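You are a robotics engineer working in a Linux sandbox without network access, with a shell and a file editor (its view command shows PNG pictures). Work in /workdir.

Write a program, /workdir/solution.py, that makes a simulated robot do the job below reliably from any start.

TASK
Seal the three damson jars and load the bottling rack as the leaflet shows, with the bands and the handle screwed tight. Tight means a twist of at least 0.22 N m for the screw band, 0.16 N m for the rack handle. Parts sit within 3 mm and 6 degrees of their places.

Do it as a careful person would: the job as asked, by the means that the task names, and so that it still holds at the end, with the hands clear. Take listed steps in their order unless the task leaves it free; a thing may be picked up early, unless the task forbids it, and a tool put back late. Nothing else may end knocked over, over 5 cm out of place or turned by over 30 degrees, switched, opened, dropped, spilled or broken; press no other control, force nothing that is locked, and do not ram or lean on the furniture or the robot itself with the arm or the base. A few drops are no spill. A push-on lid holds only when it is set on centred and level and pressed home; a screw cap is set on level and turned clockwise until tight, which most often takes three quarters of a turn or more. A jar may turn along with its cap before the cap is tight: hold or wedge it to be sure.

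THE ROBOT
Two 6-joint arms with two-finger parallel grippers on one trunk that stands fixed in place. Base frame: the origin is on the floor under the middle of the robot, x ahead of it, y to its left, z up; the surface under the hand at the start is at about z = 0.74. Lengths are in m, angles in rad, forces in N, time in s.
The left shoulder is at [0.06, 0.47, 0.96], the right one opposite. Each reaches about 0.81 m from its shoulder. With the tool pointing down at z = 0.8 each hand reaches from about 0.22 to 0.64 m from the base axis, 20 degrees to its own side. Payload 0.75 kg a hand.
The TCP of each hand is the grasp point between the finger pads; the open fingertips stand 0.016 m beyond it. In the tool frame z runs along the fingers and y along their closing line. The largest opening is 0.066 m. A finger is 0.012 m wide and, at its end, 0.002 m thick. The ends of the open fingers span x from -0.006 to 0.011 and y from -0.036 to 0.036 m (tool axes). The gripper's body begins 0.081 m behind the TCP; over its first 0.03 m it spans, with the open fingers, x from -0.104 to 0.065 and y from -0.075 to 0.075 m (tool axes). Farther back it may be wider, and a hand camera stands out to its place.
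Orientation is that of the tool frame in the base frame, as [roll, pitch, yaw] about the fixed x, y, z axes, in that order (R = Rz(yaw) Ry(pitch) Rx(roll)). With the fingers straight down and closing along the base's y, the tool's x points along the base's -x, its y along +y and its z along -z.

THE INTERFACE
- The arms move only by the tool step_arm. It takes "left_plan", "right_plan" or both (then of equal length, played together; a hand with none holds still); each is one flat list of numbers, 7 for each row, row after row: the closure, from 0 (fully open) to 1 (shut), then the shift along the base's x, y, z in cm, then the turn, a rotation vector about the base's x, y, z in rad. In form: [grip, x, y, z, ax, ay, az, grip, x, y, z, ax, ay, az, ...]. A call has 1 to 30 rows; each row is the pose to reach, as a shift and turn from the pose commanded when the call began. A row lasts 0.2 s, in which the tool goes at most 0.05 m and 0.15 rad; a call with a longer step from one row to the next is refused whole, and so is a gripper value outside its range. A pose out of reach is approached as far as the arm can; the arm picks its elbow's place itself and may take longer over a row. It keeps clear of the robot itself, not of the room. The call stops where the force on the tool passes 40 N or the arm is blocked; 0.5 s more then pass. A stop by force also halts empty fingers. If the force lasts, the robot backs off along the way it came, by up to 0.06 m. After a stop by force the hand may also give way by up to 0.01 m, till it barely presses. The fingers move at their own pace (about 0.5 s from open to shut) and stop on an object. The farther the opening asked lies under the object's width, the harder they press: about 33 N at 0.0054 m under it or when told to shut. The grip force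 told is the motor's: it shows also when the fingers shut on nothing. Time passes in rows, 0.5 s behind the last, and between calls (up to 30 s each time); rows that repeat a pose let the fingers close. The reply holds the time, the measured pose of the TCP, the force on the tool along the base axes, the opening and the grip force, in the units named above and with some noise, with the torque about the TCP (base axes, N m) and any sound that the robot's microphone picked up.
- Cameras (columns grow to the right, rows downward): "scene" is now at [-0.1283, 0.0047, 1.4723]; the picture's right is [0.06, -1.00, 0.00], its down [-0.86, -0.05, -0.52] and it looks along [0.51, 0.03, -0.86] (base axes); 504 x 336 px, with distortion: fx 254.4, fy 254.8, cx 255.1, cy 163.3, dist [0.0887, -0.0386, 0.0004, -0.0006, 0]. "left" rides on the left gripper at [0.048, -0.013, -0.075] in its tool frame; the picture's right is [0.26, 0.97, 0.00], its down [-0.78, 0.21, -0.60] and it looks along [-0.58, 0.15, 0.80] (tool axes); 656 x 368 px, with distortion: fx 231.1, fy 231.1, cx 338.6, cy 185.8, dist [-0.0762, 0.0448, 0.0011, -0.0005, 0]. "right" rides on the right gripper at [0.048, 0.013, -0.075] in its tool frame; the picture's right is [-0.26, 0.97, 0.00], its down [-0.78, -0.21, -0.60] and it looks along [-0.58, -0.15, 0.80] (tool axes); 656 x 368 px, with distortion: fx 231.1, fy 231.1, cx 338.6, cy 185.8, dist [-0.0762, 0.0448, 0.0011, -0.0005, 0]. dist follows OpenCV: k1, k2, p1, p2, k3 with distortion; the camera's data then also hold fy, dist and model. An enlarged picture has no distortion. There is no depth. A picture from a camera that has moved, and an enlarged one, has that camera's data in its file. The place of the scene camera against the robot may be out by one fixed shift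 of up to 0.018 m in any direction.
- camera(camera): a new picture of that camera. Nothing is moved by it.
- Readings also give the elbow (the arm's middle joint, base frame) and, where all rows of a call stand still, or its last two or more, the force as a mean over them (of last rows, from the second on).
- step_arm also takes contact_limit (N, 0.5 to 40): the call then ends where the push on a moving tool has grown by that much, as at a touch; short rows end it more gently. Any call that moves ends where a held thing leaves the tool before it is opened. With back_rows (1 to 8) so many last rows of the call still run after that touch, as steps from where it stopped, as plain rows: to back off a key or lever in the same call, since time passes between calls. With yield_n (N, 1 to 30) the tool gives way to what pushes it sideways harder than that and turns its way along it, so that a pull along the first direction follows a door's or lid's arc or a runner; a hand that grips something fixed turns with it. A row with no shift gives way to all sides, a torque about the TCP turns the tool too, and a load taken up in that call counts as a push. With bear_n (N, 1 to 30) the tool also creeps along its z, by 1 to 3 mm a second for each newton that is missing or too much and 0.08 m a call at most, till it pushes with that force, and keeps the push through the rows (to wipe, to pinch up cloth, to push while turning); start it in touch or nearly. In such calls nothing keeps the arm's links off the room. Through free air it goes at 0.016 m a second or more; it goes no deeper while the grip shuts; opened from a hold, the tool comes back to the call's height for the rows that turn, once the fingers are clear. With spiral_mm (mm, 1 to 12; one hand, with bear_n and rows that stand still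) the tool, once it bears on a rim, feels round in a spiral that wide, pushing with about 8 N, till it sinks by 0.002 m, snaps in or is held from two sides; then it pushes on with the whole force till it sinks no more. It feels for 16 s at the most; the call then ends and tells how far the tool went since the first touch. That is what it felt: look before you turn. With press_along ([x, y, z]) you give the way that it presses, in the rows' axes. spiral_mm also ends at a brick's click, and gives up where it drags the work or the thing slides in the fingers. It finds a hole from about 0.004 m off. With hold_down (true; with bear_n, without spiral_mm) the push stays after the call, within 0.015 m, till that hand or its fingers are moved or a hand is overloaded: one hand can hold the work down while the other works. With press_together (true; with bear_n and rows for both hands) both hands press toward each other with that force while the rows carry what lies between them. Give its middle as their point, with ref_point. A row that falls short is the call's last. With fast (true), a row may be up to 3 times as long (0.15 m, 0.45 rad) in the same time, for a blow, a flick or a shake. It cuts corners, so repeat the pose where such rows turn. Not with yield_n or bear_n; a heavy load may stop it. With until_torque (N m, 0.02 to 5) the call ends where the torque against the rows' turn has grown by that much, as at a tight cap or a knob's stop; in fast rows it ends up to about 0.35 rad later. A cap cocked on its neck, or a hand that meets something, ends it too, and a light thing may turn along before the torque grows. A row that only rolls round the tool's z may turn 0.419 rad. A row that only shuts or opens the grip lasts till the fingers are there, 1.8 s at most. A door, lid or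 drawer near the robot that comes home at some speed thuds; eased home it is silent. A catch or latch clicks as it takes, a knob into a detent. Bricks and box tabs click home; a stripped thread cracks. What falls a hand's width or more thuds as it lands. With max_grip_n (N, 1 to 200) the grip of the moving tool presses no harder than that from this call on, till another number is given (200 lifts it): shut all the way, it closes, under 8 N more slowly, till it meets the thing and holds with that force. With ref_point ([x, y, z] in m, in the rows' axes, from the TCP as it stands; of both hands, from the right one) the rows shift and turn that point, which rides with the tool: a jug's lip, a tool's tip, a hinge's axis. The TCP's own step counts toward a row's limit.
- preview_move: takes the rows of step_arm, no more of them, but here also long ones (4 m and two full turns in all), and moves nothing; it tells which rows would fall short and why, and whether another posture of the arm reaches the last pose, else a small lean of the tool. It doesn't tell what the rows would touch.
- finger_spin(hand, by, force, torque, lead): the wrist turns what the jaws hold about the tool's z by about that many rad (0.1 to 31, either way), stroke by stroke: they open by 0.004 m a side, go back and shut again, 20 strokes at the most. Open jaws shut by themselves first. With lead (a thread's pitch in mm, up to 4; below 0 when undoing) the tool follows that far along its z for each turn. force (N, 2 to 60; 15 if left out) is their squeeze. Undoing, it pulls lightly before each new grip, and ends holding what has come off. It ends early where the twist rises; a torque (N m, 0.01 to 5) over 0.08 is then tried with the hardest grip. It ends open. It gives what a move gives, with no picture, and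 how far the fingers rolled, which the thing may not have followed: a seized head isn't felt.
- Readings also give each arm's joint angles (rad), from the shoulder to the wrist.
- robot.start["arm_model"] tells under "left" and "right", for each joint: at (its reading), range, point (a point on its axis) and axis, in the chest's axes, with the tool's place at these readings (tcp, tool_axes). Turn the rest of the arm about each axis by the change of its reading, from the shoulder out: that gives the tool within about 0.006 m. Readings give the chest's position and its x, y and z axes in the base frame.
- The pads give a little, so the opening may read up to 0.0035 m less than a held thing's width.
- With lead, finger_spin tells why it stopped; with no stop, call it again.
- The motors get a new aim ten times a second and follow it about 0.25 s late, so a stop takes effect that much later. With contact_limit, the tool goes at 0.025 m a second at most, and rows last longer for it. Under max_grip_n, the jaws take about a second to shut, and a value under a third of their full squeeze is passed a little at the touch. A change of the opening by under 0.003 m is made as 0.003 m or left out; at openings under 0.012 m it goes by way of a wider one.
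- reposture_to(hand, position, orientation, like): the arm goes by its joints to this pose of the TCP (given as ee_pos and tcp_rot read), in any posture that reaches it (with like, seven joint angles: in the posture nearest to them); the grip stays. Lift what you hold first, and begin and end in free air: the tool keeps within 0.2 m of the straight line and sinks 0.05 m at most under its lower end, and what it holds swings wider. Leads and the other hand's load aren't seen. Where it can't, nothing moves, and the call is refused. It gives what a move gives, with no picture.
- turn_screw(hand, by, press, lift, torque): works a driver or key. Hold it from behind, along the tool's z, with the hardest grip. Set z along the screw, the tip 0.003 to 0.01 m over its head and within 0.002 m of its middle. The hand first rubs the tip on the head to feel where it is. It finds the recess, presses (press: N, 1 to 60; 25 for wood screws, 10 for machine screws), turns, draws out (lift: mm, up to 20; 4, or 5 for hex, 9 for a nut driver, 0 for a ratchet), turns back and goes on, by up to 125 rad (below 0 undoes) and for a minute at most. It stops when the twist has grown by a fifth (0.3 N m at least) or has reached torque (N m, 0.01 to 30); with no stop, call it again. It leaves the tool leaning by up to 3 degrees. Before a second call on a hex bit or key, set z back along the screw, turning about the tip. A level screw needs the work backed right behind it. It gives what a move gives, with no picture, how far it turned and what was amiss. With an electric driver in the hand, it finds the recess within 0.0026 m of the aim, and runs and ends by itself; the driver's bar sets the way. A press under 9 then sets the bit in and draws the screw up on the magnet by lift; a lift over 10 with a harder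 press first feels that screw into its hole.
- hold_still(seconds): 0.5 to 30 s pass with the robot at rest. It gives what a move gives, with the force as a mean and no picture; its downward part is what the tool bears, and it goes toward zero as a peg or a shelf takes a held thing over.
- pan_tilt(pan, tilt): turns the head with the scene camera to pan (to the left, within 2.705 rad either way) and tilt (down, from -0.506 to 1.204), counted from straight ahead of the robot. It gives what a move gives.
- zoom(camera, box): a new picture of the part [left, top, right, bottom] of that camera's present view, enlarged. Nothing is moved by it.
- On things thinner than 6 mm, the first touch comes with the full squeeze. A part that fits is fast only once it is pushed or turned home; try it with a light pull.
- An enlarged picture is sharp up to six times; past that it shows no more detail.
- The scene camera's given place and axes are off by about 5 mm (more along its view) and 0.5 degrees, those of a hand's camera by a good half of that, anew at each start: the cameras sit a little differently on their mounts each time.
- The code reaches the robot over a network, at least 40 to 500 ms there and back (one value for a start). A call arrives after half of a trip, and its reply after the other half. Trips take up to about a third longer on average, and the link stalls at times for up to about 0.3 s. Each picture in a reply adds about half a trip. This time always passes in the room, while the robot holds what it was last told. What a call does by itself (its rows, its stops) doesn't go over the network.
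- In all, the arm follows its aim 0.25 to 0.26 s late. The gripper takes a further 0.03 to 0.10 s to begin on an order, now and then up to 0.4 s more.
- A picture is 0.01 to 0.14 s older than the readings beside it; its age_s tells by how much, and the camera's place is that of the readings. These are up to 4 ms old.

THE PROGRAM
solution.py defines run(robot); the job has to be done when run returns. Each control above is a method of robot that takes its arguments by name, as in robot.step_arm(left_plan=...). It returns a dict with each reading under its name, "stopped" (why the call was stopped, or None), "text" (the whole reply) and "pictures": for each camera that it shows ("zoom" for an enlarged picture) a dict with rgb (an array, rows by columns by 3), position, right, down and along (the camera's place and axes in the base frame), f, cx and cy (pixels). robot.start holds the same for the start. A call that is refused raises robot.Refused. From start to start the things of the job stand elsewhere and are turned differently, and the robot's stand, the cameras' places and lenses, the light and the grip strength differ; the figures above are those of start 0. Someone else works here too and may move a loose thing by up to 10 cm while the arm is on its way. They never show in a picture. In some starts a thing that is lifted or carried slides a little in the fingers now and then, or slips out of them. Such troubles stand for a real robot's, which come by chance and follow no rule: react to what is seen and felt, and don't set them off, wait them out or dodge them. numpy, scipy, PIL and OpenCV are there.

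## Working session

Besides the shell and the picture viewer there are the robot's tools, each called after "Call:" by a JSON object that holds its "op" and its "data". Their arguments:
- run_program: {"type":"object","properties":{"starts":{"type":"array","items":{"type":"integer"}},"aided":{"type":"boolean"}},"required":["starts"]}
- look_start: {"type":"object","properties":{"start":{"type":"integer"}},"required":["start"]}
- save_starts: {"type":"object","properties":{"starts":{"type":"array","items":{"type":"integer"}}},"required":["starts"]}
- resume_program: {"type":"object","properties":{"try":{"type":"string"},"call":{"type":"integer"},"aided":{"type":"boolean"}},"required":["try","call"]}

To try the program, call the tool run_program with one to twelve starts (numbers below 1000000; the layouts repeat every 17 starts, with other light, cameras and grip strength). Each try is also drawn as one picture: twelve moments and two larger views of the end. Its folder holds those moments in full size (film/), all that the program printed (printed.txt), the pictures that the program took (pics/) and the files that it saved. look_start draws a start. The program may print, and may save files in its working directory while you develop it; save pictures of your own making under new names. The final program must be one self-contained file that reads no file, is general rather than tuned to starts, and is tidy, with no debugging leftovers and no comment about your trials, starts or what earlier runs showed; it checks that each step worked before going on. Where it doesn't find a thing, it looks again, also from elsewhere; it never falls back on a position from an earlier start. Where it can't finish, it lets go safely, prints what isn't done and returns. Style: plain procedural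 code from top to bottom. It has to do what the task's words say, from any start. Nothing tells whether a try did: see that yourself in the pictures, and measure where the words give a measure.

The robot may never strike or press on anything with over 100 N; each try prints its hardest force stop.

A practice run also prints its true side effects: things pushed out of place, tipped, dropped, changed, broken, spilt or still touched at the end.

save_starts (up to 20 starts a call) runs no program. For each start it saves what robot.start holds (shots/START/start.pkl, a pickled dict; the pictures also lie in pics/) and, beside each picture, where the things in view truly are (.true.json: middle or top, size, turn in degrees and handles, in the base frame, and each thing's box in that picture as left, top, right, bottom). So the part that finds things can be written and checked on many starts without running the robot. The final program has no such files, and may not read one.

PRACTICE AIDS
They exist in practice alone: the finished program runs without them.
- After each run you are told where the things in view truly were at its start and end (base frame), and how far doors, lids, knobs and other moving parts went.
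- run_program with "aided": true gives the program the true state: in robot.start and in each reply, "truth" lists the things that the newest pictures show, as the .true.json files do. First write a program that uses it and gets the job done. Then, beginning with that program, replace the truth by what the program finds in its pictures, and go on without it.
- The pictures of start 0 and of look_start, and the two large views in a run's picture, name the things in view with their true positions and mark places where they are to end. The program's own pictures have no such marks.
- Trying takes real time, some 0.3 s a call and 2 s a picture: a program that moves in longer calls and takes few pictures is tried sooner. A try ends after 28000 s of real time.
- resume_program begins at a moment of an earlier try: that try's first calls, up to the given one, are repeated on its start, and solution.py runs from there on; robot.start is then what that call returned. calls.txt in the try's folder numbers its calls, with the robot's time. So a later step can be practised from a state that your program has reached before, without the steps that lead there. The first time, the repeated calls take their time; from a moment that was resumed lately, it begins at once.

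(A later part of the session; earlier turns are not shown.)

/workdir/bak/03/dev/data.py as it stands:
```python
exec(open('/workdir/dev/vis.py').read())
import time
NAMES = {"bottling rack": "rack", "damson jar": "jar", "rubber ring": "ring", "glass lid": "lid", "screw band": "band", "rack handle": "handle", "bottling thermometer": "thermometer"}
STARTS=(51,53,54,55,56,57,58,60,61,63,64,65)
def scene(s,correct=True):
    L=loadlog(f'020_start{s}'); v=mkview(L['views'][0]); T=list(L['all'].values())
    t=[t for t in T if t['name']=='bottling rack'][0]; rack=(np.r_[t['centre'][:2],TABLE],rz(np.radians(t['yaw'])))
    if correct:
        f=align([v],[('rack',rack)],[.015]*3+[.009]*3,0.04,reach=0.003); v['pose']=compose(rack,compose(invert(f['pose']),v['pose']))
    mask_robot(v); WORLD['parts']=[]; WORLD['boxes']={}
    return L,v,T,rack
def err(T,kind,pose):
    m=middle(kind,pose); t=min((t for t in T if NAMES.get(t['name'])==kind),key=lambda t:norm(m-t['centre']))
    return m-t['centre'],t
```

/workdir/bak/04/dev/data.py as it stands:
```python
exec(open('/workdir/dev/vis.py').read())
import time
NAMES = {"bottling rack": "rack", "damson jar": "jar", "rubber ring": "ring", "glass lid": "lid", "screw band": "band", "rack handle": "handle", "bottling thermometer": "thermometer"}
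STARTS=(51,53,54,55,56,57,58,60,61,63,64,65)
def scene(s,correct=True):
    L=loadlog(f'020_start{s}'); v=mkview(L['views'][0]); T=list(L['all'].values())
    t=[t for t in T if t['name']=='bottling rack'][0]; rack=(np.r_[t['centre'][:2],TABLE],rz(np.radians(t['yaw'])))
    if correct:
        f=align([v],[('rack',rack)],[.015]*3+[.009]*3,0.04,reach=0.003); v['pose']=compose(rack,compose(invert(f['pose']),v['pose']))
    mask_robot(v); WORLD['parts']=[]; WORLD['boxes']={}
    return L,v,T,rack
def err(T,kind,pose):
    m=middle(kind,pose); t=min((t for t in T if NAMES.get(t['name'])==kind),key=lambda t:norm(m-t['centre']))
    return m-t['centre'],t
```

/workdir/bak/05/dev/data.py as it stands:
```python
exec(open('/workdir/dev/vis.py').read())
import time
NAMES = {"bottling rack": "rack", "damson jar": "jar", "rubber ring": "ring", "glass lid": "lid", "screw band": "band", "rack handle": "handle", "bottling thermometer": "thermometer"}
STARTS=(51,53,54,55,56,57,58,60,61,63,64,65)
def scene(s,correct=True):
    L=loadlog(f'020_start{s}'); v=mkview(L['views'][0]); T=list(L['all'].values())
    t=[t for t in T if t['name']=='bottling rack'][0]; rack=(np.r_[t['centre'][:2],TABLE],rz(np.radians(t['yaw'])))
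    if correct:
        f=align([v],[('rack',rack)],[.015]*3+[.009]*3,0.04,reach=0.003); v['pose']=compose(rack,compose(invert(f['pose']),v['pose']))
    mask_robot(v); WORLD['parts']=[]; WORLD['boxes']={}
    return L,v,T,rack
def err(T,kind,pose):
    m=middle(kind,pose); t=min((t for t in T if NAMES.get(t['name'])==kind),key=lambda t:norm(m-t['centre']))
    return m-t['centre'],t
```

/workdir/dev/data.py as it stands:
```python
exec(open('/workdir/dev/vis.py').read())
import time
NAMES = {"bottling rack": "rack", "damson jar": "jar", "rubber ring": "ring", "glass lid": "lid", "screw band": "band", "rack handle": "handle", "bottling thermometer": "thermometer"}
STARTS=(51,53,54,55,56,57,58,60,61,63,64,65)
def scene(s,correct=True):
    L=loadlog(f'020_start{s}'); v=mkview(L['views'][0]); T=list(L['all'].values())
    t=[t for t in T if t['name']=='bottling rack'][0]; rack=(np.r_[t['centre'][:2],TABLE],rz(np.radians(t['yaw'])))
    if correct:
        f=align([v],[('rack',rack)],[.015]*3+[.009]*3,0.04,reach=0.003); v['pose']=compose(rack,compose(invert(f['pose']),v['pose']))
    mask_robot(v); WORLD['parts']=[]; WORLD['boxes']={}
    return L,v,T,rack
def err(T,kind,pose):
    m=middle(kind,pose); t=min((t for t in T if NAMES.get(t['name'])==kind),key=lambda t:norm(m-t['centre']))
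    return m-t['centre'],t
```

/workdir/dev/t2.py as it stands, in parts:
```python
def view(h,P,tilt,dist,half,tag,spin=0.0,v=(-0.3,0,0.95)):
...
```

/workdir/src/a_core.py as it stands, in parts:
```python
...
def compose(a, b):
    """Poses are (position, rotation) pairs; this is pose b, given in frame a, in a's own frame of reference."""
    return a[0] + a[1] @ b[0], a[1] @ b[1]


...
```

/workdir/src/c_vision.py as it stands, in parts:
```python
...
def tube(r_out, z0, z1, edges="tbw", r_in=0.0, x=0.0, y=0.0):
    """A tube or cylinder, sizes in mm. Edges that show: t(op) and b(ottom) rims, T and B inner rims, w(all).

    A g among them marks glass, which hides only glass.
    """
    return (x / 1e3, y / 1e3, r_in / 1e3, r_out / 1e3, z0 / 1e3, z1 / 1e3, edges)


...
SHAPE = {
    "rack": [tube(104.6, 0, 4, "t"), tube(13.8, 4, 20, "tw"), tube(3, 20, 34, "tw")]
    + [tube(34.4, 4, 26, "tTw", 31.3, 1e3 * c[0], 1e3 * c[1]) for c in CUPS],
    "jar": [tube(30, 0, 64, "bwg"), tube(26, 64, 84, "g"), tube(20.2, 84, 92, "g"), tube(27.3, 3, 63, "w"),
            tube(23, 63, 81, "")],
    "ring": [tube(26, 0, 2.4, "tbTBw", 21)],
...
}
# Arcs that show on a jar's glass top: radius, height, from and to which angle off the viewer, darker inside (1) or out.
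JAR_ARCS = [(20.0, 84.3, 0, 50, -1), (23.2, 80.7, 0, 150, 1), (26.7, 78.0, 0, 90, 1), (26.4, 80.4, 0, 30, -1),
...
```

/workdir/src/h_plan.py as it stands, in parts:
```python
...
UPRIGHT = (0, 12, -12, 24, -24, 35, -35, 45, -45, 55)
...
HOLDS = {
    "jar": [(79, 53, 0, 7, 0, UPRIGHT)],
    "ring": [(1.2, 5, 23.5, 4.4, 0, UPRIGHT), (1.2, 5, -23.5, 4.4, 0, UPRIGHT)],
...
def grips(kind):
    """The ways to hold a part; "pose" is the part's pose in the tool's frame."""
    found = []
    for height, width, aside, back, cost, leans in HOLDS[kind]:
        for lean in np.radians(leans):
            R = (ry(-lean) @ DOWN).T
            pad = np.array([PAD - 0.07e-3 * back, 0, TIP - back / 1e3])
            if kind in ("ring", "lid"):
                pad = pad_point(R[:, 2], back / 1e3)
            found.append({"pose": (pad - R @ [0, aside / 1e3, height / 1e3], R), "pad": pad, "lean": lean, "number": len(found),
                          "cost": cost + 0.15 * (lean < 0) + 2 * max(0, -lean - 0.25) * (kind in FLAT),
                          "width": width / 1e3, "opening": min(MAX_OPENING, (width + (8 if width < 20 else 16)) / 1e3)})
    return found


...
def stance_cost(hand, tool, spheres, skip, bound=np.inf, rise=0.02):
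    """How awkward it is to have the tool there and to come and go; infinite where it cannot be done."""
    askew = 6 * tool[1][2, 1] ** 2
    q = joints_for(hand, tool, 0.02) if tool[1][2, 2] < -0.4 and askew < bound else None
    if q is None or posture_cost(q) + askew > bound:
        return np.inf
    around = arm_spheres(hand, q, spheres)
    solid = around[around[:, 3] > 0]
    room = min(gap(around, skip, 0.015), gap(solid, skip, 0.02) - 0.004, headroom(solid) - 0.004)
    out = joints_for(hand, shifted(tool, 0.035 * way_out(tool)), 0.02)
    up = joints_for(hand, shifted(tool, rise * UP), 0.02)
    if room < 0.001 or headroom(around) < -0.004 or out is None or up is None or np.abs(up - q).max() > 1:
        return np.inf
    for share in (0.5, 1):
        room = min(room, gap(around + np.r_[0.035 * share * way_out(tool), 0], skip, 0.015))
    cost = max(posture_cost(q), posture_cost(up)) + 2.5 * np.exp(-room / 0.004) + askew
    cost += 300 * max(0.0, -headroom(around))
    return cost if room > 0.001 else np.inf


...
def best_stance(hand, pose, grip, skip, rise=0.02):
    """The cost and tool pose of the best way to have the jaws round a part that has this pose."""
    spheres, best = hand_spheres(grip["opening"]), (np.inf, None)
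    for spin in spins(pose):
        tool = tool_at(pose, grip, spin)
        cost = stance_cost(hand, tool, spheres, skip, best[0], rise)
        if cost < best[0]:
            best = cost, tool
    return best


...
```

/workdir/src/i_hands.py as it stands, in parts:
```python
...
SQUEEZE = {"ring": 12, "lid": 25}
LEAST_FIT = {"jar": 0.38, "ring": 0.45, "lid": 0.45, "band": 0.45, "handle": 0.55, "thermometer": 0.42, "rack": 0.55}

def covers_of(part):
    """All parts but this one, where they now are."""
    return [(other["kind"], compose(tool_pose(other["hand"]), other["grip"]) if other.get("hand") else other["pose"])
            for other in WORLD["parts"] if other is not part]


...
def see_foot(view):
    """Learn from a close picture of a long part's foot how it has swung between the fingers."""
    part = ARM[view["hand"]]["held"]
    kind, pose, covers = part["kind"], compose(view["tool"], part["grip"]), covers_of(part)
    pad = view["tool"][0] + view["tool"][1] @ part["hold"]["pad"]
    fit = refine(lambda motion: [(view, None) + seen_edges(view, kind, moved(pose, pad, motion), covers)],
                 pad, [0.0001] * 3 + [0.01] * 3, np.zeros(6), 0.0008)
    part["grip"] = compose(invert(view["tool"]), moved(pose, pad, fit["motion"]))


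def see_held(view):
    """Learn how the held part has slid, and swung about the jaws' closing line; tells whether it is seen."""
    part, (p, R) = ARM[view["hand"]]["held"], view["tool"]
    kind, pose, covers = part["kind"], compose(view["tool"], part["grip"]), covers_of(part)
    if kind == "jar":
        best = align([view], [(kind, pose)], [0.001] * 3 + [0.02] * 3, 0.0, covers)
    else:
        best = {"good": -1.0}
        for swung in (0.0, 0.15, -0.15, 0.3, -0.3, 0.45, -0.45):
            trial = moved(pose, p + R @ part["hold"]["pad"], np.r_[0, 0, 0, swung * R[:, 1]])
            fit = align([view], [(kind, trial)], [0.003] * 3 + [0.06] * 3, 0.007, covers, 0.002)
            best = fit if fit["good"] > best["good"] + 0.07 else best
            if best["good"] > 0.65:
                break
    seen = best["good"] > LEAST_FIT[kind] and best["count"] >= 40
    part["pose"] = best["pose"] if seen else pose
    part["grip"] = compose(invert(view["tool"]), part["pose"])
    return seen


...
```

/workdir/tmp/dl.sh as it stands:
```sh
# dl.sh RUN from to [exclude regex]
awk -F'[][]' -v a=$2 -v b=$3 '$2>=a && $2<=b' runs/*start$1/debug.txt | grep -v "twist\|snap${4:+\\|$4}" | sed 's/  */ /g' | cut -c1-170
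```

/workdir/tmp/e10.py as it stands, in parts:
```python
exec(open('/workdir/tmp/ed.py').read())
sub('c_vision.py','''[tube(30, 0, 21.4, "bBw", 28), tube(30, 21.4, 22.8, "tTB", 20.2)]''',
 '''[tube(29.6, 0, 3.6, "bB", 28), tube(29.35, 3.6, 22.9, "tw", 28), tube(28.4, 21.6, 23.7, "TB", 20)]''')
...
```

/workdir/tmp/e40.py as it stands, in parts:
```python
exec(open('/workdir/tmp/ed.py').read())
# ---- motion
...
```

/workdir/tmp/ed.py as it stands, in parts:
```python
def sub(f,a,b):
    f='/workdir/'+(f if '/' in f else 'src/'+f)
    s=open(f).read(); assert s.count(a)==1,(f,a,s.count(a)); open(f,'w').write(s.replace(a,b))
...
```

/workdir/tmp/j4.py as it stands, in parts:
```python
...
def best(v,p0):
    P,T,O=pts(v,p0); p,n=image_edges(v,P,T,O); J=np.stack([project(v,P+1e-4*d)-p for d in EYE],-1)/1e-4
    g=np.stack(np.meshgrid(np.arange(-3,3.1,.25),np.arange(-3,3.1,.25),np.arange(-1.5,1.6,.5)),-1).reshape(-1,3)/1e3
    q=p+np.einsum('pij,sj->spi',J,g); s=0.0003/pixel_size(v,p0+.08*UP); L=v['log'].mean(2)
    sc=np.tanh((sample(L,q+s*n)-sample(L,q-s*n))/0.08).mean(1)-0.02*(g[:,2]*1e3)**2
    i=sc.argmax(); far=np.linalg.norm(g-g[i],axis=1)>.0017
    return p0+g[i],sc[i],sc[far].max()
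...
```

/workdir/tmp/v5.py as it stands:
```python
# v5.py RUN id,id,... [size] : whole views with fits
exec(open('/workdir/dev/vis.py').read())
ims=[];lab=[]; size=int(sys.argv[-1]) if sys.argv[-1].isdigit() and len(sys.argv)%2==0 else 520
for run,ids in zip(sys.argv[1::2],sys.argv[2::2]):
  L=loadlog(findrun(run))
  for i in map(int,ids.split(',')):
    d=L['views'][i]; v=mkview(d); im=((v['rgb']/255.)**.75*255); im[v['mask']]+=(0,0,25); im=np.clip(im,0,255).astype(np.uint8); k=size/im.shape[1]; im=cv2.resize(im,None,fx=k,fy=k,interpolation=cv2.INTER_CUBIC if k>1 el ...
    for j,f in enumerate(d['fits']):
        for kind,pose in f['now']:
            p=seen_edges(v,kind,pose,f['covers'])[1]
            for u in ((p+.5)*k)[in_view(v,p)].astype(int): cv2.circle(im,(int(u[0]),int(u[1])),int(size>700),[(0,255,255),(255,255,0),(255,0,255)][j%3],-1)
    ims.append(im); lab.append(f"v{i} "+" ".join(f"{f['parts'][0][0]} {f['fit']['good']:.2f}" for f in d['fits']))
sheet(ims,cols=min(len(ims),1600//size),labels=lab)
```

```bash
cd /workdir && cat src/f_look.py; sh tmp/dl.sh 139 130 260 "fit v.*ring" | head -70
```

```text
# ---------------------------------------------------------------- looking with the hands' cameras

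SIGHT = unit([-0.25, 0.0, 0.97])  # a line of sight, in the tool's axes, that passes well clear of the fingers


def hand_view(hand, points=None):
    """A picture from a hand's camera, enlarged to the points if any, with the camera's true pose and the fingers masked."""
    arm = ARM[hand]
    if points is None:
        view = read_view(order("camera", camera=hand)["pictures"][hand])
    else:
        box = zoom_box(dict(arm["lens"], pose=camera_pose(hand, arm["q"])), points)
        view = read_view(order("zoom", camera=hand, box=box)["pictures"]["zoom"])
    q = inverse(hand, compose(view["pose"], invert(arm["mount"])))
    arm["q"] = view["q"] = q if q is not None and np.abs(q - arm["q"]).max() < 0.05 else arm["q"]
    view.update(pose=camera_pose(hand, view["q"]), tool=tool_pose(hand, view["q"]), hand=hand)
    mask_fingers(view, arm["width"])
    return view


def zoom_box(lens, points):
    """The part of a camera's picture, of the same proportions, that holds the points."""
    whole = np.array(lens["rgb"].shape[1::-1], float)
    pixels = np.clip(project(lens, points), 0, whole)
    half = whole / 2 * np.clip((np.ptp(pixels, axis=0) / whole).max(), 0.2, 1)
    centre = np.clip((pixels.min(0) + pixels.max(0)) / 2, half, whole - half)
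    return np.r_[centre - half, centre + half].round().tolist()


def surroundings(kind, pose, margin):
    """Points around a part, a margin away from it."""
    points = carried(pose, part_spheres(kind))[:, :3]
    return np.vstack([points + margin * d for d in np.vstack([EYE, -EYE])])


def mask_fingers(view, width):
    mask = np.zeros(view["mask"].shape, np.uint8)
    p, R = view["tool"]
    for side in (-1, 1):
        for near, far in ((0, 15), (15, 30), (30, 44), (44, 52), (52, 64), (64, 75)):
            corners = np.array(finger_section(near, width, side) + finger_section(far, width, side))
            corners[:, 0] *= np.where(corners[:, 2] < -0.03, 1.15, 1)
            pixels = np.clip(project(view, p + corners @ R.T), -4000, 4000).astype(np.int32)
            cv2.fillConvexPoly(mask, cv2.convexHull(pixels), 1)
    rim = int(0.006 * view["fx"]) + 2
    view["mask"] = cv2.dilate(mask, np.ones((2 * rim + 1, 2 * rim + 1), np.uint8)) > 0


def finger_edges(width):
    """Points on the fingers' outlines near their tips, with tangents and outward directions, in the tool's frame."""
    rows = []
    for s in (-1, 1):
        front, back = np.array([0.0071, s * width / 2, TIP]), np.array([-0.0026, s * width / 2, TIP])
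        for start, along, outward, n in ((front, back - front, (0, -s, 1), 8),
                                         (front + [0, s * 0.0017, 0], (0.0042, s * 0.0079, -0.0196), (1, s, 1), 12),
                                         (back, (-0.0101, s * 0.0028, -0.0264), (-1, -s, 0), 12)):
            rows += [np.r_[start + np.array(along) * (i + 1) / (n + 1), unit(along), unit(outward)] for i in range(n)]
    return np.split(np.array(rows), 3, axis=1)


def calibrate_fingers(hand, views):
    """Find where the open fingers lie from the camera, which sits a little off its given place."""
    arm, centre = ARM[hand], TIP * UP
    P, tangent, outward = finger_edges(arm["width"])
    views = [dict(view, pose=arm["mount"], mask=np.zeros_like(view["mask"])) for view in views]

    def edges_at(motion):
        p, R = moved((np.zeros(3), EYE), centre, motion)
        return [(view, -np.ones(3) / 3, p + P @ R.T) + image_edges(view, p + P @ R.T, tangent @ R.T, outward @ R.T)
                for view in views]

    fit = refine(edges_at, centre, [0.004] * 3 + [0.004] * 3, np.zeros(6), 0.006)
    if fit["good"] < 0.5:
        raise RuntimeError(f"the {hand} fingers are not seen")
    arm["fingers"] = compose(invert(arm["mount"]), moved((np.zeros(3), EYE), centre, fit["motion"]))


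def viewpoints(hand, target, distance, height, tries=200):
    """Joint angles from which a hand's camera sees the target at this distance, the gripper staying this high."""
    random, found, spheres = np.random.default_rng(0), [], tool_spheres(hand)
    outward = np.arctan2(*(target - SHOULDER[hand])[1::-1])
    for veer, lean, spin in random.uniform([-0.7, -0.5, -1.6], [0.7, 0.8, 1.6], (tries, 3)):
        R = rz(outward + veer) @ ry(-lean) @ rz(spin) @ DOWN
        q = joints_for(hand, (target - R @ (distance * SIGHT + ARM[hand]["mount"][0]), R), 0.06)
        if q is not None:
            around = arm_spheres(hand, q, spheres)
            if headroom(around) > height and gap(around) > 0.025:
                found.append(q)
    return found


def rack_sighting(hand, view, search):
    """The rack's pose in the camera's frame, with the weights (a 6 by 6 root of information) of its errors; or None."""
    fit = align([view], [("rack", WORLD["rack"]["pose"])], [0.03] * 3 + [0.08] * 3, search, reach=0.003,
                roll=0.1 if search > 0.02 else 0.0)
    if fit["good"] < 0.4 or fit["count"] < 80:
        return None
    axes = np.kron(np.eye(2), view["pose"][1])
    scatter = np.linalg.inv(axes.T @ fit["info"] @ axes + np.eye(6)) + np.diag([0.0003 ** 2] * 3 + [0.002 ** 2] * 3)
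    return hand, view["q"], compose(invert(view["pose"]), fit["pose"]), np.linalg.cholesky(np.linalg.inv(scatter)).T


def solve_errors(sightings):
    """The arms' errors and the rack's place that explain all sightings best."""
    p, R = WORLD["rack"]["pose"]

    def unpack(x):
        errors = {hand: x[3 + 24 * i:27 + 24 * i] * ERROR_SPREAD for i, hand in enumerate(SIDE)}
        return errors, (p + [0.03 * x[0], 0.03 * x[1], 0], rz(0.2 * x[2]) @ R)

    def misses(x):
        (errors, rack), out = unpack(x), [x]
        for hand, q, seen, weights in sightings:
            expected = compose(invert(camera_pose(hand, q, errors[hand])), rack)
            out.append(weights @ np.r_[middle("rack", expected) - middle("rack", seen),
                                       cv2.Rodrigues(expected[1] @ seen[1].T)[0].ravel()])
        return np.concatenate(out)

    start = np.concatenate([np.zeros(3)] + [ARM[hand]["errors"] / ERROR_SPREAD for hand in SIDE])
    best = least_squares(misses, start, max_nfev=4)
    best = least_squares(misses, best.x, loss="soft_l1", f_scale=2.0, max_nfev=6)
    errors, WORLD["rack"]["pose"] = unpack(best.x)
    for hand in SIDE:
        ARM[hand]["errors"] = errors[hand]
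    return np.abs(best.fun[51:]).reshape(-1, 6).mean(1)


def calibrate_arm(hand, sightings):
    """Look at the rack from postures far apart and learn where the arm's camera and fingers truly are."""
    target, views, visited = middle("rack", WORLD["rack"]["pose"]), [], []
    choices = viewpoints(hand, target, 0.29, 0.14) + viewpoints(hand, target, 0.23, 0.125)
    for _ in range(min(12, len(choices))):
        seen = sum(sighting[0] == hand for sighting in sightings)
        if seen == 7:
            break
        if seen:
            q = max(choices, key=lambda q: min(norm((q - other) * [3, 2, 2, 1, 1.5, 0.6]) for other in visited))
        else:
            q = sorted(choices, key=lambda q: abs(q[3]) + abs(q[5]) - q[4])[len(visited)]
        visited.append(q)
        travel(hand, q)
        view = hand_view(hand)
        views.append(view)
        if len(views) <= 3:
            calibrate_fingers(hand, views)
            view["tool"] = tool_pose(hand, view["q"])
            mask_fingers(view, ARM[hand]["width"])
        sighting = rack_sighting(hand, view, 0.05 if seen < 3 else 0.02)
        if sighting:
            sightings.append(sighting)
            solve_errors(sightings)
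    if sum(sighting[0] == hand for sighting in sightings) < 4:
        raise RuntimeError(f"the {hand} camera does not find the rack")
    park(hand)


def table_grid(step, height=0.0):
    """Points over the part of the table that the arms can work on."""
    x, y = np.meshgrid(np.arange(0.19, 0.77, step), np.arange(-0.6, 0.69, step))
    return np.dstack([x, y, np.full_like(x, TABLE + height)])


def joined_view(camera, lens, points, times):
    """Enlarged pictures of all the points, put together into one; lens is a plain picture from that camera."""
    whole, pixels = np.array(lens["rgb"].shape[1::-1], float), project(lens, points)
    pixels = pixels[((pixels > 0) & (pixels < whole)).all(1)]
    size, low, high = whole / times, pixels.min(0), pixels.max(0)
    counts, tiles = np.ceil((high - low) / (size - 5)).astype(int), []
    for cell in np.ndindex(*counts):
        corner = np.clip((low + high - size) / 2 + (cell - (counts - 1) / 2) * (size - 5), 0, whole - size)
        if ((pixels > corner + 3) & (pixels < corner + size - 3)).all(1).any():
            tiles.append(order("zoom", camera=camera, box=np.r_[corner, corner + size].tolist())["pictures"]["zoom"])
    f = times * lens["fx"]
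    spans = [(np.array([[0, 0], tile["rgb"].shape[1::-1]]) - [tile["cx"], tile["cy"]]) * f / tile["f"] for tile in tiles]
    centre = -np.min(spans, axis=(0, 1))
    cols, rows = (np.max(spans, axis=(0, 1)) + centre).astype(int)
    rgb, filled = np.zeros((rows, cols, 3), np.uint8), np.zeros((rows, cols), bool)
    for tile, span in zip(tiles, spans):
        warp = np.column_stack([np.eye(2) * f / tile["f"], span[0] + centre])
        inside = cv2.warpAffine(np.ones(tile["rgb"].shape[:2], np.float32), warp, (cols, rows)) > 0.999
        laid, shared = cv2.warpAffine(np.asarray(tile["rgb"]), warp, (cols, rows)), inside & filled
        gain = (rgb[shared].sum(0) + 1.0) / (laid[shared].sum(0) + 1.0)
        rgb[inside] = np.minimum(gain * laid[inside], 255)
        filled |= inside
    view = read_view(dict(tiles[-1], rgb=rgb, f=f, fy=f, cx=centre[0], cy=centre[1]))
    view["mask"] = cv2.dilate(np.uint8(~filled), np.ones((9, 9), np.uint8)) > 0
    return view


def scene_view():
    """The whole table, enlarged, from the head."""
    for hand in SIDE:
        park(hand)
    lens = read_view(order("camera", camera="scene")["pictures"]["scene"])
    return joined_view("scene", lens, np.vstack([*table_grid(0.02), *table_grid(0.02, 0.11)]), 5)
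[132] fit v27 jar good 0.58 n 575 motion [ 0.1 0.4 -0.3 7.3 -0.3 -0.1] at [501.5 69.3 897.4]
[132] fit v27 rack good 0.95 n 70 motion [-1.1 -0.3 0.9 -1.3 -0.8 9.6] at [493.3 91.6 757.9]
[134] fit v28 jar good 0.61 n 578 motion [ 0. -0. 0. 0.5 0.9 -0.2] at [498.8 90.9 829.2]
[134] fit v28 rack good 0.87 n 273 motion [ 0.8 0.6 0.4 -4.8 -1.9 -11.6] at [494.2 92.2 757.4]
[138] settled 0.3 [-0.2 -0.1 -0.5]
[138] over [ 1.1 -0.9 26.5]
[139] over [-0.2 0.2 19.2]
[140] over [ 1.8 -1.5 1.5]
[144] fit v29 rack good 0.91 n 195 motion [ 0.2 -0.9 0.6 3.5 -1.6 3.6] at [494.3 91.2 757.6]
[144] fit v29 jar good 0.55 n 715 motion [ 0.2 -1. 0.3 -5.6 4.1 -0. ] at [560.7 88.9 791. ]
[144] SITS True jar [-0. -1.3 0.3] tilt 0.4 jar:[563, 91, 790] y69 t0 
[144] PLAN jar [540, 559, 786] tilt 0 err [1.5, 1.4, -0.1] t0 left lean 24 w 0.053 -> 1
[147] fit v30 jar good 0.58 n 658 motion [ 1.6 -1.5 2. 4.9 2.2 0. ] at [541.6 557.8 787.9]
[149] fit v31 jar good 0.53 n 685 motion [-0.1 0.2 0.1 -0.8 -2.9 -0. ] at [541.6 558. 788. ]
[153] gripped jar [542, 558, 788] tilt 0 err [3.1, 0.1, 2.0] t0 width 0.0508 force 33.1 off [-0.8 0.2 0.5] moved [0.3 0.2 0.2]
[153] load 27.1
[156] fit v32 jar good 0.57 n 518 motion [ 0.2 -0.1 -0.3 -4.3 1.8 -0.1] at [400.1 34.7 895.7]
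[156] fit v32 rack good 0.80 n 292 motion [-0.6 1. 0.8 -1.8 0.1 -3.7] at [493.7 92.3 757.8]
[158] fit v33 jar good 0.47 n 518 motion [ 0.1 0. -0. -1.8 -0.3 0. ] at [459.5 96.3 846.7]
[158] fit v33 rack good 0.89 n 259 motion [ 0.5 -0.2 0.5 -1. -2. 0.5] at [494.3 92.1 757.5]
[167] settled 0.4 [-0. 0.3 -0.2]
[167] over [ 1. -0.9 26.8]
[168] over [ 0.2 1.2 19.2]
[169] over [ 1.2 -0.3 0.5]
[173] fit v34 rack good 0.72 n 385 motion [-0.4 0.1 0.2 -0.2 -1.3 2.6] at [493.9 92.2 757.2]
[173] fit v34 jar good 0.53 n 634 motion [ 1. -0.8 0.2 0.1 -2.3 0. ] at [460.6 34.7 790.4]
[173] SITS True jar [ 1.1 -0.8 0.2] tilt 0.1 jar:[463, 36, 790] y-172 t0 
[173] PLAN jar [425, 261, 786] tilt 0 err [1.2, 0.9, -0.1] t0 left lean 12 w 0.053 -> 0
[176] fit v35 jar good 0.58 n 616 motion [ 0.2 -0.3 1.1 2.7 -1.3 -0. ] at [424.9 260.5 787. ]
[178] fit v36 jar good 0.58 n 629 motion [-0. 0.1 0.2 -1.4 -0.1 0. ] at [424.9 260.6 787.2]
[182] gripped jar [425, 261, 787] tilt 0 err [1.4, -0.3, 1.2] t0 width 0.0513 force 32.7 off [ 0.4 0.2 -0.3] moved [-0.4 0.6 0.1]
[182] load 23.8
[185] fit v37 jar good 0.60 n 479 motion [ 1. 0. -0.2 0.5 -12.6 -0. ] at [422.4 110.8 895.3]
[185] fit v37 rack good 0.90 n 215 motion [ 0.2 -0.4 0.9 -2.7 -1.1 -2.6] at [494. 91.8 757.9]
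[187] fit v38 jar good 0.56 n 479 motion [ 0.1 0. -0. -0.2 -1.3 0. ] at [421.3 110.1 829.1]
[187] fit v38 rack good 0.87 n 241 motion [ 0.4 0.4 0.8 -3.3 0.1 2.4] at [494.5 92.2 757.8]
[190] settled 0.3 [ 0.2 -0.1 0.5]
[190] over [ 1.6 -1.3 27.5]
[191] over [-0.3 0.6 20.2]
[192] over [ 0.3 0.6 19.3]
[193] over [ 2.8 -1.5 0.3]
[197] fit v39 rack good 0.84 n 466 motion [-0. 0. 0.9 -0.8 -1.4 -2.1] at [494.4 92.1 757.9]
[197] fit v39 jar good 0.45 n 578 motion [ 0.5 -1.9 0.1 -2.9 4.3 0. ] at [463.2 148.3 790.9]
[197] SITS True jar [ 0.3 -2.1 0.1] tilt 0.3 jar:[465, 149, 790] y64 t0 
[197] PLAN ring [522, -286, 759] tilt 0 err [0.0, -1.4, 0.2] t0 right lean 55 w 0.005 -> 2
[207] gripped ring [521, -284, 761] tilt 0 err [-1.5, 2.5, 0.7] t0 width 0.0043 force 13.8 off [ 0.1 -0.2 0.7] moved [-0.1 -0. 0.3]
[211] fit v42 rack good 0.00 n 0 motion [-0.4 7.6 -0.5 0. 0. 0. ] at [494.1 99.7 756.5]
[211] fit v42 jar good 0.32 n 468 motion [ 5.2 0.5 -0.3 0. 0.1 0. ] at [565.8 91.2 790.6]
[211] TRACE RuntimeError ['load:2344', 'make_move:2317', 'put_in:2142', 'look_over:2034']
[211] PRINT Trying again: the jar is not where it was.
[212] TRACE RuntimeError ['load:2339', 'take_stock:2324', 'empty_hands:2303', 'put_down:1951', 'stance:1795']
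[212] PRINT Trying again: the right hand has no room there.
[213] TRACE RuntimeError ['load:2339', 'take_stock:2324', 'empty_hands:2303', 'put_down:1951', 'stance:1795']
[213] PRINT Trying again: the right hand has no room there.
[214] TRACE RuntimeError ['load:2339', 'take_stock:2324', 'empty_hands:2303', 'put_down:1951', 'stance:1795']
[214] PRINT Trying again: the right hand has no room there.
[215] TRACE RuntimeError ['load:2339', 'take_stock:2324', 'empty_hands:2303', 'put_down:1951', 'stance:1795']
[215] PRINT Trying again: the right hand has no room there.
[216] TRACE RuntimeError ['load:2339', 'take_stock:2324', 'empty_hands:2303', 'put_down:1951', 'stance:1795']
[216] PRINT Trying again: the right hand has no room there.
[217] TRACE RuntimeError ['load:2339', 'take_stock:2324', 'empty_hands:2303', 'put_down:1951', 'stance:1795']
[217] PRINT Trying again: the right hand has no room there.
[218] TRACE RuntimeError ['load:2339', 'take_stock:2324', 'empty_hands:2303', 'put_down:1951', 'stance:1795']
[218] PRINT Trying again: the right hand has no room there.
[219] TRACE RuntimeError ['load:2339', 'take_stock:2324', 'empty_hands:2303', 'put_down:1951', 'stance:1795']
[219] PRINT Trying again: the right hand has no room there.
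[220] TRACE RuntimeError ['load:2339', 'take_stock:2324', 'empty_hands:2303', 'put_down:1951', 'stance:1795']
[220] PRINT Trying again: the right hand has no room there.
[221] TRACE RuntimeError ['run:2372', 'load:2339', 'take_stock:2324', 'empty_hands:2303', 'put_down:1951', 'stance:1795']
[221] PRINT Giving up: the right hand has no room there. Not done: ring, lid, band, handle, thermometer.
```

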